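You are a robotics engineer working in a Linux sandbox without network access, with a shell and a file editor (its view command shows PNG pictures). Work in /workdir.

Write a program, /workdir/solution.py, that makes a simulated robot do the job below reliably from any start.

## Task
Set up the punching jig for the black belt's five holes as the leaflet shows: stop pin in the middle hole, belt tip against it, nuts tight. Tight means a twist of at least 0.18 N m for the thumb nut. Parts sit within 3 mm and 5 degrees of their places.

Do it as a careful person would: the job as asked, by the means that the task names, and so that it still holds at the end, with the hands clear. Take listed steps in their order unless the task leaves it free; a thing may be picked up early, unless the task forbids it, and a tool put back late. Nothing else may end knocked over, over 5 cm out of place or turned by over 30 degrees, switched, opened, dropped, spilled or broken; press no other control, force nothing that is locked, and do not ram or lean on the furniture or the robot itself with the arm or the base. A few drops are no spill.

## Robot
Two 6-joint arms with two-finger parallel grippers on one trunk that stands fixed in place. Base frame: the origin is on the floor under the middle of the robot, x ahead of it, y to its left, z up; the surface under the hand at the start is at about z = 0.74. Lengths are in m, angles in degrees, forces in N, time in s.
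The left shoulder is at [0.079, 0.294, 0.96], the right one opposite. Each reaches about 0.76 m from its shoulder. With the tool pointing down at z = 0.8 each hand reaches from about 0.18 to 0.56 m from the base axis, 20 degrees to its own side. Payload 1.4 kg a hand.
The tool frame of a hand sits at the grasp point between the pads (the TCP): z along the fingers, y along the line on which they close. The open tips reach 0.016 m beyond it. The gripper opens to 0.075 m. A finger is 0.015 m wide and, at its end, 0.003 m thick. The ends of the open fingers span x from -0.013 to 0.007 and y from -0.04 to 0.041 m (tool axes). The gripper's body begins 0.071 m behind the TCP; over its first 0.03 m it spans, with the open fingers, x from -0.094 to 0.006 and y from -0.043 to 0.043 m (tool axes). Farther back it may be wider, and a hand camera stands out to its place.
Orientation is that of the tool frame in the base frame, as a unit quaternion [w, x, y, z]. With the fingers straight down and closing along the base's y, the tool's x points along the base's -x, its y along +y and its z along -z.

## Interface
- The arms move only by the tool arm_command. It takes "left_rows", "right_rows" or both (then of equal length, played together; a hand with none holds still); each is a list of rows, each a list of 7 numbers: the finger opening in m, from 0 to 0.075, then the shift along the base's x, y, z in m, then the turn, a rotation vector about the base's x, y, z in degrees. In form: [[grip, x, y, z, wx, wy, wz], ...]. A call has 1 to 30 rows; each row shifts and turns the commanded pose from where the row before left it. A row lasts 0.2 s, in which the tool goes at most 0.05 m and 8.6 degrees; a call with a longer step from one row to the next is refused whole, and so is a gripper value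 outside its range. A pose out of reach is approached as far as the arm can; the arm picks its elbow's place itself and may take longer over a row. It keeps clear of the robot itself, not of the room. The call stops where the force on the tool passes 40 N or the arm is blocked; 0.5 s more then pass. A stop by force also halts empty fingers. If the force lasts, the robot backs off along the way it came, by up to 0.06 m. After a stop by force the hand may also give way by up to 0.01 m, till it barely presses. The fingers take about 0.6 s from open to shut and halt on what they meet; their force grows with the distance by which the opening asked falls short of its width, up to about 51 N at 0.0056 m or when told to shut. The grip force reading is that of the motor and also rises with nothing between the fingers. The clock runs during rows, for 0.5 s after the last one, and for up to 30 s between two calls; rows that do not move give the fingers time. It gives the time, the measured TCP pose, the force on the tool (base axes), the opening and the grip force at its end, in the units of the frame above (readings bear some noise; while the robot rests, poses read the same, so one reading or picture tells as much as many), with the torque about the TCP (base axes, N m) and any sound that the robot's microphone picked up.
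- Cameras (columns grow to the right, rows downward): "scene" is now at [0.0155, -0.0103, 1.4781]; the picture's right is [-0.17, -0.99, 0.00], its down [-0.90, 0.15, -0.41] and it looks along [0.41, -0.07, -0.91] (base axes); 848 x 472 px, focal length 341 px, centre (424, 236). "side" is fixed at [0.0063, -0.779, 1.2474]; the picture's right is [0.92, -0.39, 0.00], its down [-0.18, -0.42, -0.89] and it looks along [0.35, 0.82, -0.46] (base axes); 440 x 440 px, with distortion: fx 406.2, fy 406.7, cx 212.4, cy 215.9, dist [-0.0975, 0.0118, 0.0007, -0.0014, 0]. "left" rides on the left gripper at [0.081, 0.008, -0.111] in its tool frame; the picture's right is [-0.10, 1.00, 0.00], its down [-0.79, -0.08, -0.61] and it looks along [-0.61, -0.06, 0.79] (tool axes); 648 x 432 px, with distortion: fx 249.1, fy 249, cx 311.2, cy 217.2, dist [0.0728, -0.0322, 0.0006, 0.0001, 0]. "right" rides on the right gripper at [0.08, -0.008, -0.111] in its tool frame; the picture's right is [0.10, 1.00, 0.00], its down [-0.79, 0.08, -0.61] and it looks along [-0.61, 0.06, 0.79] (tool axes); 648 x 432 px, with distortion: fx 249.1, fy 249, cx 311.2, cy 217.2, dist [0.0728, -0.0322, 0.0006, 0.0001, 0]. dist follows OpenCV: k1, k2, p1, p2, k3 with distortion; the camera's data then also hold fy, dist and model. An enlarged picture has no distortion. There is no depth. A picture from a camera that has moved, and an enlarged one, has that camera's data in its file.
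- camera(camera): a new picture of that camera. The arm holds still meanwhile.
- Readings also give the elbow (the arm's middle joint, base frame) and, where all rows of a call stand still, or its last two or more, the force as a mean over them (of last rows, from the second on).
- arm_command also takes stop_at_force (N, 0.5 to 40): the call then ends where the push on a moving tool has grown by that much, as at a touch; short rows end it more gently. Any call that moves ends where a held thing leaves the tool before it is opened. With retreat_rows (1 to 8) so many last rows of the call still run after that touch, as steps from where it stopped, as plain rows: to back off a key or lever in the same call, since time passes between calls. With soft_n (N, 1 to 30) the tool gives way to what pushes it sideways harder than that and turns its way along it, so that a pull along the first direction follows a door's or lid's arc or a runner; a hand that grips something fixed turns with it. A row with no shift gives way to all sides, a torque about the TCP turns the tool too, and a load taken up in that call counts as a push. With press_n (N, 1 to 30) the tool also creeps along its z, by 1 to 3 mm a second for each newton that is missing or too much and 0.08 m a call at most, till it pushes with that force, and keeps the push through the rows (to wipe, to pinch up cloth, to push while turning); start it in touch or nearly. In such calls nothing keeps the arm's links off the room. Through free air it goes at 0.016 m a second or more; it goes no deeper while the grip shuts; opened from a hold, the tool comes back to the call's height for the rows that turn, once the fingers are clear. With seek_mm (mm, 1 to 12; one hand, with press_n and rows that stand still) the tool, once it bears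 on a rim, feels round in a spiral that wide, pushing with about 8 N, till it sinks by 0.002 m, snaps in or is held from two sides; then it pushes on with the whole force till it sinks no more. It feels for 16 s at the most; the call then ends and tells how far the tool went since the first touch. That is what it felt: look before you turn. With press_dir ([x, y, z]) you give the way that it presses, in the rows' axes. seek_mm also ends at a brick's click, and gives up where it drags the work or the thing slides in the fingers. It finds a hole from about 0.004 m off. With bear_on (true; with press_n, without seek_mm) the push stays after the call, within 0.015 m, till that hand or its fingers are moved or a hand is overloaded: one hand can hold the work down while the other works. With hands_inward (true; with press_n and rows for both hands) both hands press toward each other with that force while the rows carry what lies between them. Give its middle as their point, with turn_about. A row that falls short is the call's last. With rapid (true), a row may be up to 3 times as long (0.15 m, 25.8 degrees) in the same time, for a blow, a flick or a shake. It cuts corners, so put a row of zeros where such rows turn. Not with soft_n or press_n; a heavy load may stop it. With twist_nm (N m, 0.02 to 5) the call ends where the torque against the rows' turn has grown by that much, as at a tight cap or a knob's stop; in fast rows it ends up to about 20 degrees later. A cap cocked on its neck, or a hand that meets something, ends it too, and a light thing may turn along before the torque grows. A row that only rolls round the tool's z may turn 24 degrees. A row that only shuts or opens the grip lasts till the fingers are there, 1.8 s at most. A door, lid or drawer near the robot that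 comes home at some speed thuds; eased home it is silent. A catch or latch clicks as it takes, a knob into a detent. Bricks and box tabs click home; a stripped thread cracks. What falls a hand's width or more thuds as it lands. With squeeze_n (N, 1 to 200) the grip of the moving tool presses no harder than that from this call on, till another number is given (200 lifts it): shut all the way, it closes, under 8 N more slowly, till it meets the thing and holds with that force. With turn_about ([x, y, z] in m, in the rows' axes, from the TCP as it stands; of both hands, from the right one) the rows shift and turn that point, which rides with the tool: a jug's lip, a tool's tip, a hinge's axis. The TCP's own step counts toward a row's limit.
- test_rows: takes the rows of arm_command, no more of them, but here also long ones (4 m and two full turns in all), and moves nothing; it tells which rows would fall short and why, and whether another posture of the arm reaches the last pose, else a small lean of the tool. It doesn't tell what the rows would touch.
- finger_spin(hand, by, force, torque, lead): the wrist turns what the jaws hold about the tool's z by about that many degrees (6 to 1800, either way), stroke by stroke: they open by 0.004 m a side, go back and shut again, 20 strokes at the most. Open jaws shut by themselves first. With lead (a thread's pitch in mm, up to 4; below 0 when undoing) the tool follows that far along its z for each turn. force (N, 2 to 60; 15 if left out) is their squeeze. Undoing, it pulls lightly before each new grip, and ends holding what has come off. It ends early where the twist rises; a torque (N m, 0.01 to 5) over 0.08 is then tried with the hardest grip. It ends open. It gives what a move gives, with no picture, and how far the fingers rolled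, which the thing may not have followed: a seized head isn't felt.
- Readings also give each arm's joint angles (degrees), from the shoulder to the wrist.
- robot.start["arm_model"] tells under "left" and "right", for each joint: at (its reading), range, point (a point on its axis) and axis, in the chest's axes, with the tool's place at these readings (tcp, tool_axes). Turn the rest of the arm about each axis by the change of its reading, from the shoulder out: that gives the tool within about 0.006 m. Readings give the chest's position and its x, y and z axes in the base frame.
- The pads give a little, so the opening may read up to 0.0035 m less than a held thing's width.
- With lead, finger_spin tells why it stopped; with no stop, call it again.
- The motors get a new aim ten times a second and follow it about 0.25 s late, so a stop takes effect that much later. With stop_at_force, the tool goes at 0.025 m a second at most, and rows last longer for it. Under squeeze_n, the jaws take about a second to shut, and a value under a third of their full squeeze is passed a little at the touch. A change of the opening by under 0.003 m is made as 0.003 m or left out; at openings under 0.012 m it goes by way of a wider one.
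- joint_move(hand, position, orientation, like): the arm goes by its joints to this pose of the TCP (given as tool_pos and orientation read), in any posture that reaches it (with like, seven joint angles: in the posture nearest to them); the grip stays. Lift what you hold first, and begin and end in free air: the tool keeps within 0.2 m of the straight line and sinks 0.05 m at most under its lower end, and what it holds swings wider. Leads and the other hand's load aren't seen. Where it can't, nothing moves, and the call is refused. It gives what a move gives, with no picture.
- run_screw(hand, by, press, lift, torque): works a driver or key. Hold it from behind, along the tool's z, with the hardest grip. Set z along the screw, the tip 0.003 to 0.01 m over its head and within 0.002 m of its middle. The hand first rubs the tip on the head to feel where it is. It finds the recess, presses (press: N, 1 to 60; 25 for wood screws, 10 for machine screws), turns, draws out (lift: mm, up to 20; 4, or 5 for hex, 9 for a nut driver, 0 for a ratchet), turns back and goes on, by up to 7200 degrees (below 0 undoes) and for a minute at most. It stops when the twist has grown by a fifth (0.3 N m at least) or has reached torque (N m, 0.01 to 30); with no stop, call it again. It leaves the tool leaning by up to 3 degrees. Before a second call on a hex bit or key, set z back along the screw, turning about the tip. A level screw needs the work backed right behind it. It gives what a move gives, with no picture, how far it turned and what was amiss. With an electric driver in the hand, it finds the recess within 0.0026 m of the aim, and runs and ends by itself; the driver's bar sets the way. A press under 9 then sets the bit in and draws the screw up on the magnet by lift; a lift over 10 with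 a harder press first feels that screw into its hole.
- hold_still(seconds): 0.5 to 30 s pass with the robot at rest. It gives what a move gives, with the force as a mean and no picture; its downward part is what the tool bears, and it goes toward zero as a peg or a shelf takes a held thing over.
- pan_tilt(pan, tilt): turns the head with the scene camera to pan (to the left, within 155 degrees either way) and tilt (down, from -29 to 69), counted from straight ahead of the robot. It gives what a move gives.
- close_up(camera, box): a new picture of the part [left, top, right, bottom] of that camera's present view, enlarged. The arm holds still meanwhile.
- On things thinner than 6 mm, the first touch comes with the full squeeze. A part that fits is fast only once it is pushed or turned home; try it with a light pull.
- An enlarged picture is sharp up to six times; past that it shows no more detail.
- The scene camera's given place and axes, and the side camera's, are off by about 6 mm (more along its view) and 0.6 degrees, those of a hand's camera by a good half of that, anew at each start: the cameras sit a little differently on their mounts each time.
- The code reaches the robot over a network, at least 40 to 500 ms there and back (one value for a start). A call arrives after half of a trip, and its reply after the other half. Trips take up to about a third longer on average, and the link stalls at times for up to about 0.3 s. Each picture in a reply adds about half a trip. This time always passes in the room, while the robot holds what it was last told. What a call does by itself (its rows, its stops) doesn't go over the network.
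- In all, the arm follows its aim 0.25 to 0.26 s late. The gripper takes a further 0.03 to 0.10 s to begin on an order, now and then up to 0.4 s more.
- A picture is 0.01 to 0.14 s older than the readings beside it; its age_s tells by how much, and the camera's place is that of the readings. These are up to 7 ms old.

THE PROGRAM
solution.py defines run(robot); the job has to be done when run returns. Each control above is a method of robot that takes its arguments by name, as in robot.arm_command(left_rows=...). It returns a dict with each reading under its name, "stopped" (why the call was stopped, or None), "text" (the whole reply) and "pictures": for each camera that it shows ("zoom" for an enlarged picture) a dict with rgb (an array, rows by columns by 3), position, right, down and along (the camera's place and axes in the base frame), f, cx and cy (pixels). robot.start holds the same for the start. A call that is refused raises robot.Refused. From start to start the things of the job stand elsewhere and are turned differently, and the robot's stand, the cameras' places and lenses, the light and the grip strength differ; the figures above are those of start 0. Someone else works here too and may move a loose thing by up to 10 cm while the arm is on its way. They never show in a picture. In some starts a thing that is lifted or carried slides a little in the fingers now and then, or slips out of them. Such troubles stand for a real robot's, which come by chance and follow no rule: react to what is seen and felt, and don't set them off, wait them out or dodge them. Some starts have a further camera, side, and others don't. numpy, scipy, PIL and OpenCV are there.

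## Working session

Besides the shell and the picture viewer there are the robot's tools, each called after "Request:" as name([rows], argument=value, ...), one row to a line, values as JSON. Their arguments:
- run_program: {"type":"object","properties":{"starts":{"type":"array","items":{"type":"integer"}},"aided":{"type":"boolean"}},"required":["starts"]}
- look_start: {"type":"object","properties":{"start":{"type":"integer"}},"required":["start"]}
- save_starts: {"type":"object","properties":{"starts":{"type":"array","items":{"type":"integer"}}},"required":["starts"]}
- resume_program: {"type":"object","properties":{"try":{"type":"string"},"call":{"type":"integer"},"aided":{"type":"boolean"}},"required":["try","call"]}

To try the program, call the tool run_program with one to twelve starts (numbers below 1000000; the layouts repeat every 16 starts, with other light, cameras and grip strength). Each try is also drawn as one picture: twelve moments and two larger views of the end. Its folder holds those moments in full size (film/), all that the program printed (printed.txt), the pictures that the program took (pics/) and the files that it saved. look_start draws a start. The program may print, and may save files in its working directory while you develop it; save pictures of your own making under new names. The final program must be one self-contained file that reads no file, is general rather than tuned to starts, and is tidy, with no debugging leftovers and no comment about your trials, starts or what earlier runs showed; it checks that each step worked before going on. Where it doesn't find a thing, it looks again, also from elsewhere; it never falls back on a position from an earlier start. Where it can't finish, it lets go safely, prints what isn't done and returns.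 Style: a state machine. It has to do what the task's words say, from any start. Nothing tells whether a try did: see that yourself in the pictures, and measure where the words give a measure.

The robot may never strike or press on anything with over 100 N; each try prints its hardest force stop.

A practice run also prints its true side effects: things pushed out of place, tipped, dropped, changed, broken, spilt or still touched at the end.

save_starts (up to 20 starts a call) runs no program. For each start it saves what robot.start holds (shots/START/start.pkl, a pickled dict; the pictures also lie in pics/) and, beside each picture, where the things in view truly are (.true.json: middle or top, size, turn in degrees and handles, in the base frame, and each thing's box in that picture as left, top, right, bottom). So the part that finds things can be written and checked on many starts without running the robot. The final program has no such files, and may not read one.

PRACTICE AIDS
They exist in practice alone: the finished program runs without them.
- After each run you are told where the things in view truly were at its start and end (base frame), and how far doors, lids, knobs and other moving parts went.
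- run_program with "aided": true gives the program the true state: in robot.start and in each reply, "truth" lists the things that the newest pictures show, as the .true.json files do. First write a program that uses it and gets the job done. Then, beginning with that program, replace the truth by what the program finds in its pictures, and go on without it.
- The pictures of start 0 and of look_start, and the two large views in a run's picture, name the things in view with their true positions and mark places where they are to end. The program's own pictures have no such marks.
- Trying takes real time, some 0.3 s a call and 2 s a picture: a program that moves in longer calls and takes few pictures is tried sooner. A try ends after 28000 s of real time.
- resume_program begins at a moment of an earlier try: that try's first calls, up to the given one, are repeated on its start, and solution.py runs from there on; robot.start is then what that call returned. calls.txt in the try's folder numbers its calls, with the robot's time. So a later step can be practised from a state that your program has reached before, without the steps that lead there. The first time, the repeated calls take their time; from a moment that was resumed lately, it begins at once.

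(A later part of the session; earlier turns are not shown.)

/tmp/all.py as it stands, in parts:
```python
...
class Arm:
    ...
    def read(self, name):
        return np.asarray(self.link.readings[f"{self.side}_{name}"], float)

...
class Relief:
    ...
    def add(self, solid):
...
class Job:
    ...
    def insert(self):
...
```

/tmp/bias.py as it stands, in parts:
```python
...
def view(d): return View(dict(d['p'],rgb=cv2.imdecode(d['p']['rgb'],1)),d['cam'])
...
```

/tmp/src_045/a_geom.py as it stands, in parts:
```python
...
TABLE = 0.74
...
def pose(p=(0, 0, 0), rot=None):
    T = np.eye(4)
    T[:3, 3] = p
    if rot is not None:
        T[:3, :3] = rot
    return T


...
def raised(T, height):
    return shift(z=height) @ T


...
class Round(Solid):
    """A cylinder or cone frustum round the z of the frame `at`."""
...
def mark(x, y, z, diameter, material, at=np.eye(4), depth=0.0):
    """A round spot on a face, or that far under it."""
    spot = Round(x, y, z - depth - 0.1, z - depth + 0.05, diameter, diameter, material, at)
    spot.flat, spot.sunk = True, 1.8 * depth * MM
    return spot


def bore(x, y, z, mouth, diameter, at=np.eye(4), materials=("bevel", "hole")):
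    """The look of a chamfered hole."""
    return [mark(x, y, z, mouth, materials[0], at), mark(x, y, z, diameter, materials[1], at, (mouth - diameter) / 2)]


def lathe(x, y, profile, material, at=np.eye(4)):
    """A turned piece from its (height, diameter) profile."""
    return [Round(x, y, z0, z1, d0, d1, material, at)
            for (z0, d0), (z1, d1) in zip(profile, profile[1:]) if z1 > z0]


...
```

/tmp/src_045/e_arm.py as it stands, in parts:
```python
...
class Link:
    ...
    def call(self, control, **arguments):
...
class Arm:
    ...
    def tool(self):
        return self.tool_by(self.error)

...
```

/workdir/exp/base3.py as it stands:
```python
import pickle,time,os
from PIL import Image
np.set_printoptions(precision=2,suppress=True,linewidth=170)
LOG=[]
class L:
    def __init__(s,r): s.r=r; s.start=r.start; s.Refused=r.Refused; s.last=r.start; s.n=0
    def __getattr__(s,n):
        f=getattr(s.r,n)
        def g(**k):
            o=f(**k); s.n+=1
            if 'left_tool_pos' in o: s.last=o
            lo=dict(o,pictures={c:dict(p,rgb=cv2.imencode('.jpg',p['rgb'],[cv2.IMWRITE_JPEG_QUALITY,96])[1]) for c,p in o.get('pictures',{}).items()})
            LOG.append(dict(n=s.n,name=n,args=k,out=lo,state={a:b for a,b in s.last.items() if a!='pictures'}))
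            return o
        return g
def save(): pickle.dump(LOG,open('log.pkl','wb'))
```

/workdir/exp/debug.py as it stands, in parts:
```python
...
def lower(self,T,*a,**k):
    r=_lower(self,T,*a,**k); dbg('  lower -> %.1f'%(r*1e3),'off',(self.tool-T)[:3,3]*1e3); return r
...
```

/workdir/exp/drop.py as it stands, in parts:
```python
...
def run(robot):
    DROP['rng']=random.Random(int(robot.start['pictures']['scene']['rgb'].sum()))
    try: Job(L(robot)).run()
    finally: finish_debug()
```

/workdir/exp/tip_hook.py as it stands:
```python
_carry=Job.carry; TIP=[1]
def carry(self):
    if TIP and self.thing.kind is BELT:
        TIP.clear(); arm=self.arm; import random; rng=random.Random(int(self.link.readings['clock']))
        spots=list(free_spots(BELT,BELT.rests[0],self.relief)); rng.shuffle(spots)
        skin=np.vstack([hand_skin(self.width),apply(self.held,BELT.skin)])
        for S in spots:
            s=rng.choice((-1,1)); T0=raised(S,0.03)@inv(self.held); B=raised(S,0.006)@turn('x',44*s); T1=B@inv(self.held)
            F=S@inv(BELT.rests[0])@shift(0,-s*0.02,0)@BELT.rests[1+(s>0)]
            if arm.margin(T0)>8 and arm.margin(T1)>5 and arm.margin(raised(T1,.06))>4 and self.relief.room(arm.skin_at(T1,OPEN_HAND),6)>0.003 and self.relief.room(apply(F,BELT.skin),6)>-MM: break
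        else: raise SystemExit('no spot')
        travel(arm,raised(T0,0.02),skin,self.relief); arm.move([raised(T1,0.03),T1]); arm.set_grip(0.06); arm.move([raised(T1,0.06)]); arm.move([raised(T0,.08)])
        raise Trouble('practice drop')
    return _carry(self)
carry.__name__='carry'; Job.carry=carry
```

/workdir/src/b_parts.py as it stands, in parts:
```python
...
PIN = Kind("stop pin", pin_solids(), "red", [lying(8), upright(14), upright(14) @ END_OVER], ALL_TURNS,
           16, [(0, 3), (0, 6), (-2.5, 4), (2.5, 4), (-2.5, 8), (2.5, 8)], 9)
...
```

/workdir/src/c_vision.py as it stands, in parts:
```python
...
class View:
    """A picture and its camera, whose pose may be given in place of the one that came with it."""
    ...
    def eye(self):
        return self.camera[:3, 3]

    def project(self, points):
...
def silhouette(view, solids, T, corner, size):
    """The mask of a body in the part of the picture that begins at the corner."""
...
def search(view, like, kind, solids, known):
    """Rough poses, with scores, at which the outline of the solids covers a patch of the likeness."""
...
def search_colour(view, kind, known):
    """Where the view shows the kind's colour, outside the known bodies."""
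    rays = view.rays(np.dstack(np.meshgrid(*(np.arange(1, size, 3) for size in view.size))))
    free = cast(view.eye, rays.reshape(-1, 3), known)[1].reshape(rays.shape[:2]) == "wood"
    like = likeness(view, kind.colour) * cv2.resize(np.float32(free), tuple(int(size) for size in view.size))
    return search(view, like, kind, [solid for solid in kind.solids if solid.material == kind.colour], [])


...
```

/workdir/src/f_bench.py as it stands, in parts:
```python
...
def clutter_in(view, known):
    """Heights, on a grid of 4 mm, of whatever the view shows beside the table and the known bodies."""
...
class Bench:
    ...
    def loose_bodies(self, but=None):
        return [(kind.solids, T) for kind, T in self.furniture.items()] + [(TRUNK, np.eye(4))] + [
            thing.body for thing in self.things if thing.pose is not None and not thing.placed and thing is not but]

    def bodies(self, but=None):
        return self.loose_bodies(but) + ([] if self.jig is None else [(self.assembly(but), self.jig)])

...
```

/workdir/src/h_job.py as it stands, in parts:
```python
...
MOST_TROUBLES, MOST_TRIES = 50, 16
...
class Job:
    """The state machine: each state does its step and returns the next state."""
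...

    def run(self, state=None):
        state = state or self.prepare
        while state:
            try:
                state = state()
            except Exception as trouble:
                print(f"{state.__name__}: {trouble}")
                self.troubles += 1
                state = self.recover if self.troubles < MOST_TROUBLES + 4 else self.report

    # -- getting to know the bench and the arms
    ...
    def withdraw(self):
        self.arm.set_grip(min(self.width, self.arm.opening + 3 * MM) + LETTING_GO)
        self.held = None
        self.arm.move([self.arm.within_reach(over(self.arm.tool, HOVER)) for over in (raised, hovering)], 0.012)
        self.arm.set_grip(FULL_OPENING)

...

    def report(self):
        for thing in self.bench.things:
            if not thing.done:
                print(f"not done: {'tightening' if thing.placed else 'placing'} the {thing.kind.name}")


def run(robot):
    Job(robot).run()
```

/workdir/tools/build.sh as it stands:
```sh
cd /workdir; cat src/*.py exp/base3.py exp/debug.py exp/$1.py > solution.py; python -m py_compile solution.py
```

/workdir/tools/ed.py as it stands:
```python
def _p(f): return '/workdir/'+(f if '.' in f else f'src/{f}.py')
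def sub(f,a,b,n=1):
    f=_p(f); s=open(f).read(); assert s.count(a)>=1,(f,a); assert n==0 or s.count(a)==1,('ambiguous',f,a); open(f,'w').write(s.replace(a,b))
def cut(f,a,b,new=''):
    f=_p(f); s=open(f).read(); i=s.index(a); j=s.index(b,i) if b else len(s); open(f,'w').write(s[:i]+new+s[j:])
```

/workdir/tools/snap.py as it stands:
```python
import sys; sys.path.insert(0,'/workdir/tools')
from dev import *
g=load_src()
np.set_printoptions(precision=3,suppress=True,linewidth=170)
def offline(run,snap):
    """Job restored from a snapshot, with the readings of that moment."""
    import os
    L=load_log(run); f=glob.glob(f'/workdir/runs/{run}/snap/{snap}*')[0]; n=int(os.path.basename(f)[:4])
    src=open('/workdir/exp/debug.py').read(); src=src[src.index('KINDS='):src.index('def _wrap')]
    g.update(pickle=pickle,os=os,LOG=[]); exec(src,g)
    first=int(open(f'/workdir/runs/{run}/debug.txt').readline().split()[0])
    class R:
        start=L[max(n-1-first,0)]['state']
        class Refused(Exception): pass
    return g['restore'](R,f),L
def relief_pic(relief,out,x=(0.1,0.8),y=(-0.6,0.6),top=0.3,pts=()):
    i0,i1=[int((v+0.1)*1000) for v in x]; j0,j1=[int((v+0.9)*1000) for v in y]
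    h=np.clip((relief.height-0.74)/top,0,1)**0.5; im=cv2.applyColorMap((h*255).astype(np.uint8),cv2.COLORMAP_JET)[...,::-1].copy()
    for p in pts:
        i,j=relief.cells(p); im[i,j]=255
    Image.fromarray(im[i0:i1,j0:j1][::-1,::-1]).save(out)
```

Request:
resume_program(try="045_start209", call=215)

```text
start 209: the program ran to its end; ended at 685 s after 190 calls; force stops 0; side effects: none; picture: runs/051_start209/film.png
truly, at the start (base frame, m): punching pad middle [0.584, 0.36, 0.745], turned 162.0 degrees; stop pin middle [0.381, -0.285, 0.748], turned 100.0 degrees; pointed belt blank middle [0.312, -0.048, 0.77], turned -71.0 degrees; punch guide middle [0.291, 0.204, 0.754], turned 70.0 degrees; drive punch middle [0.52, -0.233, 0.782], turned -90.0 degrees; drive punch middle [0.52, -0.269, 0.782], turned -90.0 degrees; drive punch middle [0.52, -0.305, 0.782], turned -90.0 degrees; drive punch middle [0.52, -0.341, 0.782], turned -90.0 degrees; drive punch middle [0.52, -0.377, 0.782], turned -90.0 degrees; striking bar middle [0.508, 0.242, 0.749], turned 180.0 degrees; thumb nut middle [0.348, -0.248, 0.747], turned 101.0 degrees; thumb nut middle [0.284, -0.227, 0.747], turned -111.0 degrees; brass buckle prong middle [0.332, -0.554, 0.751], turned to -0.0 degrees (shut 0.0, open 75.0); leather washer middle [0.335, 0.433, 0.745], turned -90.0 degrees; leather washer middle [0.41, 0.433, 0.745], turned -90.0 degrees; brass buckle middle [0.337, -0.598, 0.744], turned -84.0 degrees
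truly, at the end (base frame, m): punching pad middle [0.444, -0.02, 0.755], turned 90.0 degrees; stop pin middle [0.445, 0.094, 0.765], turned -87.0 degrees; pointed belt blank middle [0.445, -0.04, 0.79], turned -90.0 degrees; punch guide middle [0.291, 0.204, 0.754], turned 70.0 degrees; drive punch middle [0.52, -0.233, 0.782], turned -90.0 degrees; drive punch middle [0.52, -0.269, 0.782], turned -90.0 degrees; drive punch middle [0.52, -0.305, 0.782], turned -90.0 degrees; drive punch middle [0.52, -0.341, 0.782], turned -90.0 degrees; drive punch middle [0.52, -0.377, 0.782], turned -90.0 degrees; striking bar middle [0.508, 0.242, 0.749], turned 180.0 degrees; thumb nut middle [0.348, -0.248, 0.747], turned 101.0 degrees; thumb nut middle [0.284, -0.227, 0.747], turned -111.0 degrees; brass buckle prong middle [0.332, -0.554, 0.751], turned to -0.0 degrees (shut 0.0, open 75.0); leather washer middle [0.335, 0.561, 0.745], turned -90.0 degrees; brass buckle middle [0.337, -0.598, 0.744], turned -84.0 degrees; leather washer middle [0.335, 0.497, 0.745], turned -90.0 degrees
truly, parts that move: brass buckle prong turns from 0 (shut) to 75 (open) degrees: -0 at the start, -0 to -0 on the way, -0 at the end
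carry: practice drop
recovered
```

```bash
cd /workdir && for r in 050_start213 051_start209; do grep "== plan\|   plan\|TROUBLE\|guesses\|grip \|sits\|lower" runs/$r/debug.txt | cut -c1-170; echo; done
```

```text
187 == plan stop pin t=290
189    plan right tilt -0 pinch [97.5  0.  10. ] open 0.039 final True [ 43.  14. 137.  29.  -0.  53.] [ 25.  31. 105.  44.  -0.  65.]
204   lower -> -0.1 off [ 0.16 -0.3  -0.11]
207    grip 0.0247 35.2 None Tz 0.02
225   guesses belt ['0.70@0.242,-0.071', '0.70@0.396,-0.091'] -> None
227   guesses belt ['0.42@0.222,-0.086', '0.41@0.227,-0.083', '0.41@0.292,-0.080', '0.40@0.299,-0.081', '0.40@0.290,-0.079'] -> None
228   guesses belt ['0.53@0.278,-0.001', '0.53@0.278,-0.001', '0.48@0.670,-0.224', '0.48@0.411,0.798', '0.44@0.316,0.623'] -> [ 0.28 -0.    0.75]
228 == plan belt t=343
230    plan left tilt 80 pinch [97.5 -6.   1.5] open 0.0727 final False [-57.  66.  54.  68.  -7.  44.] [  9.  59.  67.  53. -10.  96.]
247   lower -> -0.3 off [ 0.16  0.45 -0.34]
250    grip 0.0576 31.4 None Tz -0.01
264   lower -> -3.4 off [-0.47 -1.65 -3.07]
272 == plan belt t=433
274    plan left tilt 52 pinch [97.5 -6.   1.5] open 0.0727 final False [ 17.  65.  68.  48. -38.  87.] [-52.  57.  78.   7.  39.  39.]
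290   lower -> -0.2 off [ 0.37 -0.26 -0.22]
293    grip 0.0576 31.5 None Tz 0.03
307   lower -> 0.0 off [1.17 0.32 1.14]
316 == plan belt t=505
318    plan right tilt -0 pinch [97.5  0.  10. ] open 0.039 final True [30. 59. 59. 62. -0. 60.] [ 25.  31. 105.  44.  -0.  65.]
338   lower -> -1.7 off [-0.59  0.07 -1.74]
341    grip 0.025 35.4 None Tz 0.01
362   lower -> -0.2 off [ 0.87 -0.46  0.23]
380    sits [ 1.58  0.02  0.    0.    0.   -0.04]

215 == plan stop pin t=377
217    plan right tilt -0 pinch [97.5  0.  10. ] open 0.039 final True [ 37.  29. 115.  37.  -0.  72.] [29. 45. 82. 54. -0. 61.]
232   lower -> -0.7 off [-0.21  0.3  -0.7 ]
235    grip 0.0248 36.7 None Tz 0.02
253   guesses belt ['0.70@0.311,-0.039', '0.70@0.445,-0.035'] -> None
255   guesses belt ['0.57@0.313,-0.042', '0.57@0.313,-0.042', '0.48@0.337,0.010', '0.47@0.337,0.011', '0.46@0.340,-0.003'] -> None
258   guesses belt ['0.58@0.315,-0.010', '0.56@0.316,-0.010', '0.47@0.466,0.852', '0.45@0.364,0.657', '0.45@0.390,0.648'] -> [ 0.31 -0.01  0.75]
258 == plan belt t=435
260    plan right tilt -90 pinch [97.5 -6.   1.5] open 0.0727 final False [ 33.  40. 104.  36.   0. -18.] [  2.  36. 112.  32.   0.  73.]
278   lower -> -0.2 off [ 0.13 -0.08 -0.21]
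281    grip 0.0578 32.3 None Tz 0.01
291   lower -> 1.2 off [-0.15 -1.22  1.55]
299 == plan belt t=522
301    plan right tilt -43 pinch [97.5  6.   1.5] open 0.0727 final False [-21.  37. 114.  35.  47.  99.] [-38.  32. 145.  23.  39. -60.]
314   lower -> 0.5 off [-0.26 -0.4   0.51]
317    grip 0.0578 33.1 None Tz 0.01
330   lower -> -3.5 off [ 0.19  2.63 -3.48]
339 == plan belt t=588
341    plan right tilt -0 pinch [97.5  0.  10. ] open 0.039 final True [  3.  13. 139.  29.  -0. -18.] [29. 45. 82. 54. -0. 61.]
357   lower -> -0.3 off [ 0.13 -0.19 -0.26]
360    grip 0.0248 34.4 None Tz 0.03
378   lower -> -1.3 off [ 0.69 -0.73 -1.22]
397    sits [ 1.08 -0.02  0.    0.    0.   -0.02]
```

View /workdir/runs/051_start209/film.png

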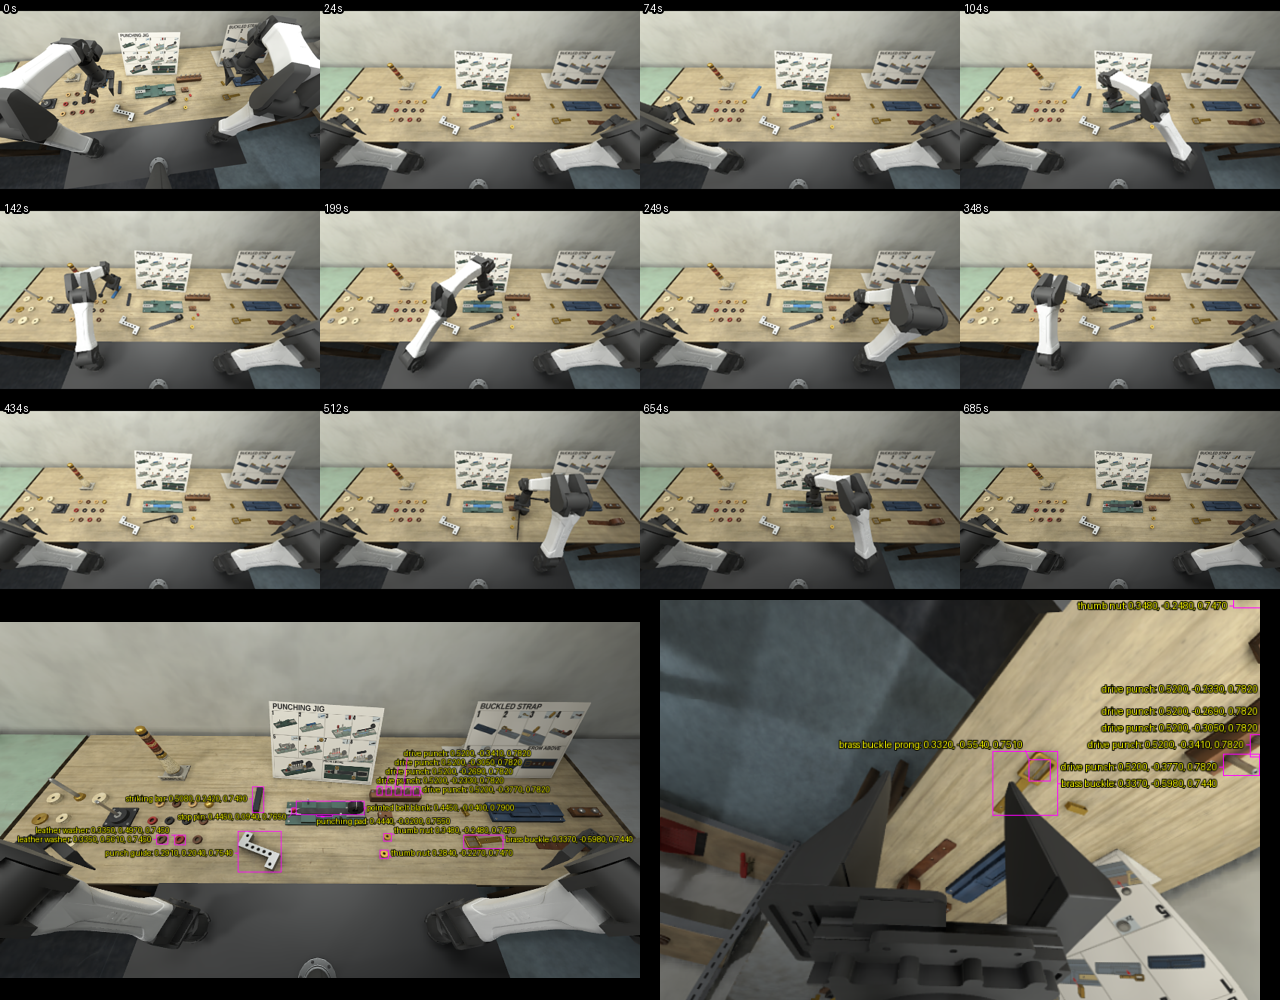

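```bash
cd /workdir; cat src/a_geom.py src/d_kin.py src/e_arm.py
```

```text
import copy
import functools
import itertools
import re
from collections import namedtuple

import cv2
import numpy as np
from scipy.spatial import ConvexHull
from scipy.spatial.transform import Rotation

MM = 0.001
DEG = np.pi / 180
TABLE = 0.74
UP = np.array([0.0, 0.0, 1.0])

norm = np.linalg.norm
inv = np.linalg.inv


# ---------------------------------------------------------------- poses

def pose(p=(0, 0, 0), rot=None):
    T = np.eye(4)
    T[:3, 3] = p
    if rot is not None:
        T[:3, :3] = rot
    return T


def shift(x=0.0, y=0.0, z=0.0):
    return pose((x, y, z))


def raised(T, height):
    return shift(z=height) @ T


def rotation(vector):
    return cv2.Rodrigues(np.asarray(vector, float))[0]


def rotation_vector(rot):
    return Rotation.from_matrix(rot).as_rotvec()


def turn(axis, degrees):
    return pose(rot=rotation(np.eye(3)["xyz".index(axis)] * degrees * DEG))


def nudge(step):
    """The pose of a small step given as (shift, rotation vector)."""
    return pose(step[:3], rotation(step[3:]))


def step_of(T):
    return np.r_[T[:3, 3], rotation_vector(T[:3, :3])]


def carry_step(T):
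    """The matrix that takes a step in the frame T to the frame in which T is given."""
    A = np.zeros((6, 6))
    A[:3, :3] = A[3:, 3:] = T[:3, :3]
    A[:3, 3:] = np.cross(T[:3, 3], T[:3, :3], axisb=0, axisc=0)
    return A


def apply(T, points):
    return np.asarray(points) @ T[:3, :3].T + T[:3, 3]


def unit(v):
    return v / np.maximum(norm(v, axis=-1, keepdims=True), 1e-12)


def heading(T):
    return np.arctan2(T[1, 0], T[0, 0]) / DEG


def on_its_side(T):
    return abs(T[2, 2]) < 0.5


def gap(A, B):
    """Distance in m and angle in degrees between two poses."""
    return norm(A[:3, 3] - B[:3, 3]), norm(rotation_vector(A[:3, :3].T @ B[:3, :3])) / DEG


def blend(A, B, share):
    rot = rotation(share * rotation_vector(B[:3, :3] @ A[:3, :3].T)) @ A[:3, :3]
    return pose(A[:3, 3] + share * (B[:3, 3] - A[:3, 3]), rot)


def frame_along(z, p=(0, 0, 0)):
    """The frame at p whose z is the given direction, turned no more than that needs."""
    z = unit(np.asarray(z, float))
    axis = np.cross(UP, z)
    axis = unit(axis) if norm(axis) > 1e-9 else np.array([1.0, 0, 0])
    return pose(p, rotation(axis * np.arccos(np.clip(z[2], -1, 1))))


def spread(mm, degrees):
    """A pose covariance from its standard deviations."""
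    return np.diag(np.r_[np.ones(3) * mm * MM, np.ones(3) * degrees * DEG] ** 2)


# ---------------------------------------------------------------- shapes (sizes in mm)

class Solid:
    """A convex piece of one material, with the straight edges that a camera may see."""

    at = np.eye(4)
    flat = False  # a mere mark on another piece's face
    sunk = 0.0  # how far behind that face it still shows

    def __init__(self, corners, material, lines=()):
        self.corners = np.asarray(corners, float) * MM
        self.material = material
        self.lines = [(np.array(a) * MM, np.array(b) * MM) for a, b in lines]
        planes = ConvexHull(self.corners).equations
        self.planes = planes[np.unique(planes.round(6) + 0.0, axis=0, return_index=True)[1]]
        self.middle = (self.corners.min(0) + self.corners.max(0)) / 2
        self.radius = norm(self.corners - self.middle, axis=1).max()

    def edges(self, eye, spacing):
        """Points along the edges, and the edges' directions there."""
        return sample_lines(self.lines, spacing)

    def moved(self, T):
        other = copy.copy(self)
        other.corners, other.middle = apply(T, self.corners), apply(T, self.middle)
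        other.lines = [apply(T, line) for line in self.lines]
        other.planes, other.at = self.planes @ inv(T), T @ self.at
        return other

    def holds(self, points, margin):
        """For each point: whether it lies in the solid, grown by the margin."""
        return np.all(points @ self.planes[:, :3].T + self.planes[:, 3] < margin, axis=1)

    def skin(self, spacing):
        """Points all over the surface."""
        found = []
        for a, b, c in self.corners[ConvexHull(self.corners).simplices]:
            u, v = (np.linspace(0, 1, int(max(lengths) / spacing) + 2)
                    for lengths in ((norm(b - a), norm(c - a)), (norm(c - b),)))
            found.append((a + u[:, None, None] * (b - a + v[:, None] * (c - b))).reshape(-1, 3))
        found = np.vstack(found)
        return np.vstack([self.corners, found[np.unique((found / spacing).round(), axis=0, return_index=True)[1]]])


class Round(Solid):
    """A cylinder or cone frustum round the z of the frame `at`."""

    def __init__(self, x, y, z0, z1, d0, d1, material, at=np.eye(4)):
        self.at = at @ shift(x * MM, y * MM)
        self.rims = [(z0 * MM, d0 * MM / 2), (z1 * MM, d1 * MM / 2)]
        corners = np.vstack([self.rim(z, r, 16)[0] for z, r in self.rims])
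        super().__init__(corners / MM, material)

    def rim(self, z, r, count):
        a = np.arange(count) * 2 * np.pi / count
        points = np.c_[r * np.cos(a), r * np.sin(a), np.full(count, z)]
        return apply(self.at, points), np.c_[-np.sin(a), np.cos(a), 0 * a] @ self.at[:3, :3].T

    def edges(self, eye, spacing):
        rims = self.rims[1:] if self.flat else self.rims
        found = [self.rim(z, r, max(10, int(2 * np.pi * r / spacing))) for z, r in rims]
        (z0, r0), (z1, r1) = self.rims
        e = apply(inv(self.at), eye)
        reach = (r0 + (r1 - r0) * (e[2] - z0) / (z1 - z0)) / max(np.hypot(e[0], e[1]), 1e-9)
        if not self.flat and abs(reach) < 1:
            angles = np.arctan2(e[1], e[0]) + np.arccos(reach) * np.array([-1, 1])
            found.append(sample_lines(
                [apply(self.at, [[r * np.cos(a), r * np.sin(a), z] for z, r in self.rims]) for a in angles], spacing))
        return np.vstack([f[0] for f in found]), np.vstack([f[1] for f in found])


def sample_lines(lines, spacing):
    points, directions = [np.zeros((0, 3))], [np.zeros((0, 3))]
    for a, b in lines:
        count = int(norm(b - a) / spacing)
        points.append(a + (b - a) * ((np.arange(count) + 0.5) / max(count, 1))[:, None])
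        directions.append(np.tile(unit(b - a), (count, 1)))
    return np.vstack(points), np.vstack(directions)


def prism(outline, z0, z1, material):
    low, high = ([(x, y, z) for x, y in outline] for z in (z0, z1))
    lines = [(ring[i - 1], ring[i]) for ring in (low, high) for i in range(len(ring))] + list(zip(low, high))
    return Solid(low + high, material, lines)


def box(x0, x1, y0, y1, z0, z1, material):
    return prism([(x0, y0), (x1, y0), (x1, y1), (x0, y1)], z0, z1, material)


def mark(x, y, z, diameter, material, at=np.eye(4), depth=0.0):
    """A round spot on a face, or that far under it."""
    spot = Round(x, y, z - depth - 0.1, z - depth + 0.05, diameter, diameter, material, at)
    spot.flat, spot.sunk = True, 1.8 * depth * MM
    return spot


def bore(x, y, z, mouth, diameter, at=np.eye(4), materials=("bevel", "hole")):
    """The look of a chamfered hole."""
    return [mark(x, y, z, mouth, materials[0], at), mark(x, y, z, diameter, materials[1], at, (mouth - diameter) / 2)]


def lathe(x, y, profile, material, at=np.eye(4)):
    """A turned piece from its (height, diameter) profile."""
    return [Round(x, y, z0, z1, d0, d1, material, at)
            for (z0, d0), (z1, d1) in zip(profile, profile[1:]) if z1 > z0]


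def cast(eye, rays, bodies):
    """Distance, material and normal of what each ray meets first; the table lies behind all."""
    depth = np.where(rays[:, 2] < -1e-6, (TABLE - 0.03 - eye[2]) / np.minimum(rays[:, 2], -1e-6), 9.0)
    depth = np.maximum(depth, 0.5)
    material = np.full(len(rays), "wood", object)
    normal = np.tile(UP, (len(rays), 1))
    for solids, T in bodies:
        origin, local = apply(inv(T), eye), rays @ T[:3, :3]
        for solid in solids:
            to = solid.middle - origin
            near = np.flatnonzero((local @ to) ** 2 > to @ to - solid.radius ** 2)
            if not len(near):
                continue
            slope = local[near] @ solid.planes[:, :3].T
            slope[np.abs(slope) < 1e-9] = 1e-9
            t = -(solid.planes[:, :3] @ origin + solid.planes[:, 3]) / slope
            entries = np.where(slope < 0, t, -np.inf)
            entry = entries.max(1)
            hit = (entry < np.where(slope > 0, t, np.inf).min(1)) & (entry > 0) & (entry - solid.sunk < depth[near])
            index = near[hit]
            depth[index], material[index] = entry[hit] - solid.sunk, solid.material
            normal[index] = solid.planes[entries[hit].argmax(1), :3] @ T[:3, :3].T
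    return depth, material, normal


# ---------------------------------------------------------------- the arms' geometry

SHOULDER_Z = 0.96
SHOULDER_OUT = 0.02
UPPER_ARM = 0.264
FOREARM = np.array([0.245, 0.0, 0.06])
WRIST_DROP = 0.074
WRIST_TO_TCP = np.array([-0.044, 0.0, -0.1663])
DOWN = np.diag([-1.0, 1.0, -1.0, 1.0])
# swing, shoulder, elbow, wrist pitch, wrist lean, roll
JOINT_LOW = np.array([-110.0, -40.0, 20.0, -86.0, -86.0, -117.0])
JOINT_HIGH = np.array([110.0, 116.0, 160.0, 87.0, 86.0, 117.0])
JOINT_AXES = (2, 1, 1, 1, 0, 2)


def arm_base(side):
    return np.array([0.06, 0.3 if side == "left" else -0.3, SHOULDER_Z])


def arm_frames(side, q):
    """The frame after each joint, and the tool's."""
    links = (arm_base(side), (SHOULDER_OUT, 0, 0), (0, 0, UPPER_ARM), FOREARM, (0, 0, -WRIST_DROP), (0, 0, 0))
    frames, T = [], np.eye(4)
    for link, axis, angle in zip(links, JOINT_AXES, q - np.array([0, 0, 90, 90, 0, 0])):
        T = T @ pose(link, rotation(np.eye(3)[axis] * angle * DEG))
        frames.append(T)
    return frames + [T @ pose(WRIST_TO_TCP) @ DOWN]


def joints_for(side, T):
    """The joint angles for a tool pose; beyond reach, the elbow's angle lies under its range."""
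    rot = T[:3, :3] @ DOWN[:3, :3]
    wrist = T[:3, 3] - rot @ WRIST_TO_TCP - arm_base(side)
    swing = np.arctan2(wrist[1], wrist[0])
    rot = rotation((0, 0, -swing)) @ rot
    pitch = np.arctan2(rot[0, 2], rot[2, 2])
    lean, roll = -np.arcsin(np.clip(rot[1, 2], -1, 1)), np.arctan2(rot[1, 0], rot[1, 1])
    out = np.hypot(wrist[0], wrist[1]) - SHOULDER_OUT + WRIST_DROP * np.sin(pitch)
    up = wrist[2] + WRIST_DROP * np.cos(pitch)
    fore = norm(FOREARM)
    cosine = (out ** 2 + up ** 2 - UPPER_ARM ** 2 - fore ** 2) / (2 * UPPER_ARM * fore)
    bend = np.arccos(np.clip(cosine, -1, 1))
    shoulder = np.arctan2(out, up) - np.arctan2(fore * np.sin(bend), UPPER_ARM + fore * np.cos(bend))
    elbow = bend + np.arctan2(FOREARM[2], FOREARM[0]) - 2 * max(cosine - 1, 0)
    return np.array([swing, shoulder, elbow, np.pi + pitch - shoulder - elbow, lean, roll]) / DEG


def joint_margin(q):
    """Degrees that the nearest joint keeps from the end of its range; at a nearly straight elbow they count less."""
    return min((q - JOINT_LOW).min(), (JOINT_HIGH - q).min(), (q[2] - JOINT_LOW[2]) ** 2 / 50)


def sweep(side, A, B, count):
    """Tool poses from A to B round the arm's base, with the wrist turning within its range."""
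    def coordinates(T):
        q, p = joints_for(side, T), T[:3, 3] - arm_base(side)
        return np.array([np.arctan2(p[1], p[0]) / DEG, np.hypot(p[0], p[1]), T[2, 3],
                         q[0], q[1] + q[2] + q[3] - 180, q[4], q[5]])

    poses = []
    for bearing, out, z, swing, pitch, lean, roll in np.linspace(coordinates(A), coordinates(B), count + 1)[1:]:
        p = arm_base(side) + out * np.array([np.cos(bearing * DEG), np.sin(bearing * DEG), 0])
        poses.append(shift(p[0], p[1], z) @ turn("z", swing) @ turn("y", pitch) @ turn("x", lean)
                     @ turn("z", roll) @ DOWN)
    return poses


def levers(side, q):
    """The lever in m by which the hand's weight turns each joint."""
    frames = arm_frames(side, q)
    weight = apply(frames[-1], (-0.044, 0, -0.11))
    arms = [(weight - T[:3, 3], T[:3, axis]) for T, axis in zip(frames, JOINT_AXES)]
    return np.array([r[0] * a[1] - r[1] * a[0] for r, a in arms])


# ---------------------------------------------------------------- the robot

class Trouble(Exception):
    """A step did not go as planned."""


class Link:
    """Passes calls on to the robot and keeps its newest readings."""

    def __init__(self, robot):
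        self.robot, self.readings = robot, robot.start

    def call(self, control, **arguments):
        try:
            reply = getattr(self.robot, control)(**arguments)
        except self.robot.Refused as refusal:
            raise Trouble(f"{control} was refused: {refusal}")
        if "left_tool_pos" in reply:
            self.readings = reply
        return reply

    def close_up(self, camera, whole, points, most=6.0):
        """An enlarged picture that holds the points; whole is the camera's full view."""
        uv = np.clip(whole.project(points), 0, whole.size)
        low, high = uv.min(0) - 6, uv.max(0) + 6
        size = whole.size * np.clip(((high - low) / whole.size).max(), 1 / most, 0.98)
        corner = np.clip((low + high - size) / 2, 0, whole.size - size)
        area = [int(v) for v in (*corner, *(corner + size))]
        return self.call("close_up", camera=camera, box=area)["pictures"]["zoom"]


# What makes the true hand and its camera differ from the readings: the joints' zeros, their sag for
# each metre of lever, the camera's seat, the arm's stand, and play that changes as the arm moves.
ZEROS, SAG, SEAT, STAND, PLAY = (slice(6 * k, 6 * k + 6) for k in range(5))
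STEP_UNITS = np.repeat([MM, DEG], 3)
ERROR_MEAN = np.r_[np.zeros(6), 0, 0.8, 1.5, 4, 10, 0, np.zeros(18)]
ERROR_SPREAD = np.r_[1, 1, 1, 2.5, 2.5, 3, 0, 1, 2, 3, 4, 0, 3, 3, 5.5, 0.2, 0.2, 0.2,
                     10, 10, 2.5, 0.05, 0.05, 0.5, 0.7, 0.7, 0.6, 0.13, 0.13, 0.15]
BENCH_MIDDLE = shift(0.45, 0, TABLE)
ROW_LENGTH, ROW_TURN, ROWS_PER_CALL = 0.03, 7.0, 30


def camera_seat(side):
    s = 1 if side == "left" else -1
    axes = np.array([[-0.1 * s, 1, 0], [-0.79, -0.078 * s, -0.612], [-0.61, -0.061 * s, 0.79]]).T
    return pose((0.0805, 0.008 * s, -0.111), Rotation.from_matrix(axes).as_matrix()) @ turn("y", -0.13)


def row_between(A, B):
    return np.r_[B[:3, 3] - A[:3, 3], rotation_vector(B[:3, :3] @ A[:3, :3].T) / DEG]


class Arm:
    """One arm, moved in true poses; a Kalman filter learns its errors from what its camera sees."""

    def __init__(self, link, side):
        self.link, self.side = link, side
        self.error, self.cov = ERROR_MEAN.copy(), np.diag(ERROR_SPREAD ** 2)
        self.whole = View(link.robot.start["pictures"][side])
        self.nominal_seat = camera_seat(side)
        self.grip = FULL_OPENING
        self.failures = []  # tool poses at which a step went wrong

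    def read(self, name):
        return np.asarray(self.link.readings[f"{self.side}_{name}"], float)

    @property
    def reading(self):
        return pose(self.read("tool_pos"), Rotation.from_quat(np.roll(self.read("orientation"), -1)).as_matrix())

    @property
    def opening(self):
        return float(self.read("grip_width"))

    @property
    def tool(self):
        return self.tool_by(self.error)

    @property
    def body(self):
        return hand_solids(self.opening), self.tool

    @property
    def camera(self):
        return self.tool @ self.seat_by(self.error)

    def seat_by(self, error):
        return self.nominal_seat @ nudge(error[SEAT] * STEP_UNITS)

    def stand_by(self, error):
        return BENCH_MIDDLE @ nudge(error[STAND] * STEP_UNITS) @ inv(BENCH_MIDDLE)

    def pose_at(self, q, error):
        q = q + error[ZEROS] + error[SAG] * levers(self.side, q)
        return self.stand_by(error) @ arm_frames(self.side, q)[-1] @ nudge(error[PLAY] * STEP_UNITS)

    def tool_by(self, error):
        return self.pose_at(joints_for(self.side, self.reading), error)

    def joints_at(self, T):
        """The joint readings at which the tool truly has that pose."""
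        error = self.error
        q = joints_for(self.side, inv(self.stand_by(error)) @ T @ inv(nudge(error[PLAY] * STEP_UNITS)))
        return q - error[ZEROS] - error[SAG] * levers(self.side, q - error[ZEROS])

    def reading_at(self, T):
        q = np.clip(self.joints_at(T), JOINT_LOW, JOINT_HIGH)
        return arm_frames(self.side, q)[-1] @ inv(self.pose_at(q, self.error)) @ T

    def margin(self, T):
        return joint_margin(joints_for(self.side, inv(self.stand_by(self.error)) @ T) - self.error[ZEROS])

    def skin_at(self, T, skin):
        """The points of the hand's skin and of the wrist with the tool at that pose."""
        return np.vstack([apply(T, skin), apply(arm_frames(self.side, joints_for(self.side, T))[3], WRIST_SKIN)])

    def within_reach(self, T, margin=2):
        """The pose, or the one near it that the joints allow."""
        if self.margin(T) > margin:
            return T
        q = np.clip(self.joints_at(T), JOINT_LOW + margin + (0, 0, 8, 0, 0, 0), JOINT_HIGH - margin)
        return self.pose_at(q, self.error)

    def allows(self, T):
        """Whether the robot, which keeps at a distance from itself, would let the tool come down to that pose."""
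        T = shift(-3 * MM) @ T
        path = sweep(self.side, self.tool, self.within_reach(shift(0.05, 0, 0.18) @ T), 5) + [raised(T, 0.03), T]
        readings = [self.reading] + [self.reading_at(T) for T in path]
        rows = [[0.04, *row_between(A, B).tolist()] for A, B in zip(readings, readings[1:])]
        short = re.search(r"fall short: row ([\d, ]+)", self.link.call("test_rows", **{f"{self.side}_rows": rows})["text"])
        return not short or max(map(int, re.findall(r"\d+", short[1]))) < len(rows) - 1

    # -- seeing

    def look(self, points, most=6.0):
        self.whole.camera = self.camera
        return View(self.link.close_up(self.side, self.whole, points, most), self.whole.camera)

    def learn(self, views, solids, placed, others=()):
        """Fit something whose pose is known; placed(error) is that pose in the camera's frame."""
        known = placed(self.error)
        H = np.stack([step_of(inv(known) @ placed(self.error + 0.01 * e)) for e in np.eye(len(self.error))], 1) / 0.01
        expected = H @ self.cov @ H.T + spread(0.12, 0.03)
        T = self.camera @ known
        found = fit(views, solids, T, expected, others)
        if found.quality > SEEN:
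            gain = self.cov @ H.T @ inv(expected)
            self.error = self.error + gain @ step_of(inv(T) @ found.pose)
            self.cov = self.cov - gain @ (expected - found.cov) @ gain.T
            for view in views:
                view.camera = self.camera
        return found.quality > SEEN

    def learn_from(self, views, solids, T, others=()):
        return self.learn(views, solids, lambda error: inv(self.tool_by(error) @ self.seat_by(error)) @ T, others)

    def learn_seat(self):
        """The fingers in the picture tell how the camera sits; the first look at them is a coarse one."""
        most = 1.5 if self.cov[SEAT, SEAT].trace() > 10 else 6
        view = self.look(apply(self.tool, [(0, s * 0.05, z) for s in SIGNS for z in (0.03, -0.025)]), most)
        fingers = finger_solids(self.opening, "finger", FINGER_BLADE)
        return self.learn([view], fingers, lambda error: inv(self.seat_by(error)))

    def loosen(self, share):
        """Forget that share of what is known of the play."""
        keep = np.ones(len(self.error))
        keep[PLAY] = np.sqrt(1 - share)
        self.error = self.error * keep
        self.cov = self.cov * np.outer(keep, keep) + np.diag((1 - keep ** 2) * ERROR_SPREAD ** 2)

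    # -- moving

    def send(self, rows, **options):
        """Run rows of (shift, turn); the reason is returned if the robot stops them."""
        before = self.reading
        rows = [[float(v) for v in (self.grip, *row)] for row in rows]
        stopped = None
        while rows and not stopped:
            stopped = self.link.call("arm_command", **{f"{self.side}_rows": rows[:ROWS_PER_CALL]}, **options)["stopped"]
            rows = rows[ROWS_PER_CALL:]
        distance, angle = gap(before, self.reading)
        self.loosen(1 - np.exp(-0.04 - distance / 0.08 - angle / 25))
        return stopped

    def drive(self, path, length=ROW_LENGTH, **options):
        """Shift the arm's aim as from the path's first pose through the others."""
        rows, readings = [], [self.reading_at(T) for T in path]
        for A, B in zip(readings, readings[1:]):
            distance, angle = gap(A, B)
            count = int(max(distance / length, angle / ROW_TURN)) + 1
            rows += [row_between(A, B) / count] * count
        return self.send(rows + [np.zeros(6)], **options)

    def move(self, path, length=ROW_LENGTH):
        """Go through free air along the poses."""
        stopped = self.drive([self.tool] + path, length)
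        if stopped:
            raise Trouble(f"the {self.side} arm was stopped: {stopped}")

    def glide(self, T, length=ROW_LENGTH):
        A = self.tool
        distance, angle = gap(A, T)
        count = int(max(distance / length, angle / ROW_TURN) * 1.05) + 1
        self.move([blend(A, T, (k + 1) / count) for k in range(count)], length)

    def settle(self, T, within=0.7 * MM, length=ROW_LENGTH):
        """Go straight to the pose and correct by the readings till the tool rests there."""
        for _ in range(4):
            distance, angle = norm((T - self.tool)[:3, 3] * (1, 1, 0.5)), gap(self.tool, T)[1]
            if distance < within and angle < within / MM * 0.7:
                break
            self.glide(T if distance > 2 * MM or angle > 2 else blend(self.tool, T, 0.7), length)

    def step(self, T):
        """Shift the aim as far as the pose is from the tool; how far the tool fell short of that is returned."""
        self.move([T])
        return (T - self.tool)[:3, 3]

    def lower(self, T, rim=0.0, floor=0.0):
        """Go down toward the pose in short steps till the tool bears on something or is at `floor` over it.

        The tool is steered till it is at `rim` over the pose. Its height over the pose is returned.
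        """
        forces, lags = [self.read("ft_force")[2]], [0.0]
        while (height := self.tool[2, 3] - T[2, 3]) > floor + 0.6 * MM:
            clear = min(abs(height - rim + MM) - 2 * MM, height - 2 * MM if floor < 0 else height - floor)
            aim = blend(self.tool, raised(T, height), 0.4 * (height > rim))
            lags.append(lags[-1] - self.step(raised(aim, -np.clip(clear, 1.5 * MM, 5 * MM)))[2])
            forces.append(self.read("ft_force")[2])
            lag, push = lags[-1] - max(min(lags[-8:]), 0), forces[-1] - np.median(forces[:-1])
            if lag > 6.5 * MM or (lag > 2.2 * MM and push > 4):
                height = self.tool[2, 3] - T[2, 3]
                self.step(raised(self.tool, lag - MM))
                break
        return height

    def feel(self, way, most, firm):
        """Whether, within `most` along the way, the tool is held so that it lags `firm` behind its aim."""
        start, lag = self.tool, 0.0
        while lag < firm and (self.tool - start)[:3, 3] @ way < most:
            lag += self.step(pose(1.5 * MM * way) @ self.tool) @ way
        self.step(pose((1.5 * MM - lag) * way) @ self.tool)
        return lag >= firm

    def seek(self):
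        """Feel round for the hole, pressing lightly."""
        self.send([np.zeros(6)] * 2, press_n=6, seek_mm=3, press_dir=[0, 0, -1])

    def set_grip(self, opening, **options):
        self.grip = float(np.clip(opening, 0, FULL_OPENING))
        return self.send([np.zeros(6)] * 2, **options)

    def parking_pose(self):
        s = 1 if self.side == "left" else -1
        return shift(0.14, 0.55 * s, 0.98) @ turn("z", 60 * s) @ DOWN


def swing(side, A, B):
    """The sweep from A to B in steps of one row."""
    for count in itertools.count(1):
        path = sweep(side, A, B, count)
        steps = np.array([gap(a, b) for a, b in zip([A] + path, path)])
        if np.all(steps < (0.95 * ROW_LENGTH, 0.95 * ROW_TURN)):
            return path
```

```bash
cd /workdir && python - <<'E'
import sys; sys.path.insert(0,'tools')
from ed import *
s=open('src/a_geom.py').read()
open('src/a_geom.py','w').write('''"""Sets up the punching jig for the black belt, in the leaflet's order: pad, stop pin, belt, guide,
two thumb nuts, five punches, striking bar.

The jig and its parts are found by fitting their edges to the cameras' pictures, and the same fits tell each
arm how far its readings are off. The state machine, Job, goes through these states:

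    prepare -> calibrate -> anchor -> survey -> plan
    plan -> approach -> grasp -> carry -> align -> insert -> release -> check -> survey    to place a part
                 insert -> slide -> release           the belt is pushed up to the stop pin
                 insert -> start_thread -> release    a nut is started on its stud
    plan -> reach_nut -> stroke <-> regrip, stroke -> tighten -> survey                    to screw a nut down
    plan -> scout -> plan                             to look for a part from elsewhere
    plan -> shove -> survey                           to free a part that no grip can get at
    any trouble -> recover                            to try again, put the part back or look anew
    plan -> report                                    at the end; it prints what isn't done
"""
'''+s)
E
cat src/*.py > /tmp/all.py; python - <<'E'
import ast,re,collections
s=open('/tmp/all.py').read(); t=ast.parse(s)
names=set()
for n in ast.walk(t):
    if isinstance(n,(ast.FunctionDef,ast.ClassDef)): names.add(n.name)
    if isinstance(n,ast.Name) and isinstance(n.ctx,ast.Store): names.add(n.id)
    if isinstance(n,ast.Attribute) and isinstance(n.ctx,ast.Store): names.add(n.attr)
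    if isinstance(n,ast.arg): names.add(n.arg)
print([n for n in names if len(re.findall(r'\b'+n+r'\b',s))<2])
print(max(len(l) for l in s.split('\n')),[i for i,l in enumerate(s.split('\n')) if len(l)>122])
E
grep -n "frame_along\|materials\|HOLDER\|\.count" /tmp/all.py | cut -c1-140; python -m pyflakes /tmp/all.py 2>&1 | head
```

```text
['frame_along']
123 [727, 960, 1548]
110:def frame_along(z, p=(0, 0, 0)):
220:def bore(x, y, z, mouth, diameter, at=np.eye(4), materials=("bevel", "hole")):
222:    return [mark(x, y, z, mouth, materials[0], at), mark(x, y, z, diameter, materials[1], at, (mouth - diameter) / 2)]
349:HOLDER = Kind("holder", [box(-26, 26, -19, 19, 0, 15.8, "walnut")], "walnut", [upright(0)], HALF_TURNS)
1091:    for count in itertools.count(1):
1301:        for kind in (RACK, HOLDER):
1323:        return found.quality > SEEN or found.count < 25
python3.13: No module named pyflakes
```

```bash
cd /workdir && python - <<'E'
import sys; sys.path.insert(0,'tools')
from ed import *
cut('a_geom','def frame_along','def spread')
sub('a_geom','def bore(x, y, z, mouth, diameter, at=np.eye(4), materials=("bevel", "hole")):','def bore(x, y, z, mouth, diameter):')
sub('a_geom','[mark(x, y, z, mouth, materials[0], at), mark(x, y, z, diameter, materials[1], at, (mouth - diameter) / 2)]','[mark(x, y, z, mouth, "bevel"), mark(x, y, z, diameter, "hole", depth=(mouth - diameter) / 2)]')
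sub('a_geom','def lathe(x, y, profile, material, at=np.eye(4)):','def lathe(x, y, profile, material):')
sub('a_geom','''    return [Round(x, y, z0, z1, d0, d1, material, at)
            for (z0, d0), (z1, d1) in zip(profile, profile[1:]) if z1 > z0]''','''    return [Round(x, y, z0, z1, d0, d1, material) for (z0, d0), (z1, d1) in zip(profile, profile[1:]) if z1 > z0]''')
sub('h_job','''    def run(self, state=None):
        state = state or self.prepare
        while state:''','''    def run(self, state):
        while state:''')
sub('h_job','''                state = self.recover if self.troubles < MOST_TROUBLES + 4 else self.report
''','''                state = self.recover if self.troubles < MOST_TROUBLES + 4 else self.let_go
''')
sub('h_job','''    def report(self):
''','''    def let_go(self):
        """The last resort: set a carried thing down on whatever lies under it."""
        if self.held is not None:
            self.held = None
            self.arm.lower(raised(self.arm.tool, TABLE - self.arm.tool[2, 3]))
            self.withdraw()
        return self.report

    def report(self):
''')
sub('h_job','''    Job(robot).run()''','''    job = Job(robot)
    job.run(job.prepare)''')
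sub('a_geom','''    any trouble -> recover                            to try again, put the part back or look anew
''','''    any trouble -> recover (at last, let_go)          to try again, put the part back or look anew
''')
E
cat exp/full.py; sed -i 's/Job(L(robot)).run()/j=Job(L(robot)); j.run(j.prepare)/' exp/full.py exp/drop.py; cat exp/full.py; grep -n "lathe(\|bore(" src/*.py | cut -c1-150;  awk 'length>120{print FILENAME": "FNR": "$0}' src/*.py
```

```text
def run(robot):
    try: Job(L(robot)).run()
    finally: finish_debug()
def run(robot):
    try: j=Job(L(robot)); j.run(j.prepare)
    finally: finish_debug()
src/a_geom.py:212:def bore(x, y, z, mouth, diameter):
src/a_geom.py:217:def lathe(x, y, profile, material):
src/b_parts.py:29:        solids += lathe(x, y, [(BLOCK_TOP, 7.7), (STUD_TOP - 2.8, 7.7), (STUD_TOP, 6)], "steel")
src/b_parts.py:31:        solids += bore(STOP_X + 16 * k, 0, BED_TOP, 9.8, 8.2)
src/b_parts.py:39:        solids += [box(46 * s, 75 * s, -12 * s, -44 * s, -14, 14, "steel"), *bore(x, y, 14, 11, 9)]
src/b_parts.py:41:        solids += bore(HOLE_PITCH * k, 0, 14, 12.6, 10.8)
src/b_parts.py:53:    solids = lathe(0, 0, [(-7, 17.5), (-2.6, 17.5), (-2.6, 25.7), (6.2, 25.8), (7, 24.95)], "brass")
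src/b_parts.py:58:    return (lathe(0, 0, [(-14, 6), (-13, 7.6), (-5, 7.6)], "steel")
src/b_parts.py:59:            + lathe(0, 0, [(-5, 16), (11, 16), (14, 13)], "red") + [mark(0, 0, 14, 13, "red top")])
src/b_parts.py:63:    return (lathe(0, 0, [(-36, 5), (-28, 10.1), (34.7, 10.1)], "rod") + lathe(0, 0, [(34.7, 10.1), (36, 7.65)], "steel")
src/c_vision.py: 313:             if not 0.15 < patch[4] / max(silhouette(view, solids, pose(spot) @ rest, np.zeros(2), view.size).sum(), 1) < 6:
src/e_arm.py: 132:         short = re.search(r"fall short: row ([\d, ]+)", self.link.call("test_rows", **{f"{self.side}_rows": rows})["text"])
src/f_bench.py: 86:         uv = np.clip(view.project(np.c_[x.flat[alive], y.flat[alive], np.full(len(alive), TABLE + z)]), 0, view.size - 1)
src/f_bench.py: 156:         self.whole = View(self.link.call("camera", camera="scene")["pictures"]["scene"], self.whole and self.whole.camera)
src/g_plan.py: 195:         for level, aside, yaw, tilt, lean in itertools.product(levels, (0, -4, 4), range(0, 360, 30), *[(0, -25, 25)] * 2):
```

```bash
cd /workdir && python - <<'E'
import sys; sys.path.insert(0,'tools')
from ed import *
sub('c_vision','''            if not 0.15 < patch[4] / max(silhouette(view, solids, pose(spot) @ rest, np.zeros(2), view.size).sum(), 1) < 6:
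''','''            area = silhouette(view, solids, pose(spot) @ rest, np.zeros(2), view.size).sum()
            if not 0.15 * area < patch[4] < 6 * area:
''')
sub('e_arm','''        short = re.search(r"fall short: row ([\\d, ]+)", self.link.call("test_rows", **{f"{self.side}_rows": rows})["text"])
''','''        verdict = self.link.call("test_rows", **{f"{self.side}_rows": rows})["text"]
        short = re.search(r"fall short: row ([\\d, ]+)", verdict)
''')
sub('f_bench','''        uv = np.clip(view.project(np.c_[x.flat[alive], y.flat[alive], np.full(len(alive), TABLE + z)]), 0, view.size - 1)
        alive = alive[other[uv[:, 1].round().astype(int), uv[:, 0].round().astype(int)] > 0]
''','''        uv = view.project(np.c_[x.flat[alive], y.flat[alive], np.full(len(alive), TABLE + z)])
        u, v = np.clip(uv, 0, view.size - 1).round().astype(int).T
        alive = alive[other[v, u] > 0]
''')
sub('f_bench','''        self.whole = View(self.link.call("camera", camera="scene")["pictures"]["scene"], self.whole and self.whole.camera)
''','''        picture = self.link.call("camera", camera="scene")["pictures"]["scene"]
        self.whole = View(picture, self.whole and self.whole.camera)
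''')
sub('g_plan','''        for level, aside, yaw, tilt, lean in itertools.product(levels, (0, -4, 4), range(0, 360, 30), *[(0, -25, 25)] * 2):
''','''        slants = (0, -25, 25)
        for level, aside, yaw, tilt, lean in itertools.product(levels, (0, -4, 4), range(0, 360, 30), slants, slants):
''')
E
python - <<'E'
import sys; sys.path.insert(0,'/workdir/tools')
from snap import *
globals().update(g)
j,L=offline('046_start213','0233_plan'); b=j.bench
c=clutter_in(b.whole,b.bodies()); print(np.abs(c-b.clutter).max(), (c!=b.clutter).sum())
G=[x for v in b.tiles for x in search_colour(v,PIN,b.loose_bodies())]; print(len(G))
E
sh tools/build.sh full; rm -rf /tmp/src_052; cp -r src /tmp/src_052
```

```text
0.0 0
75
```

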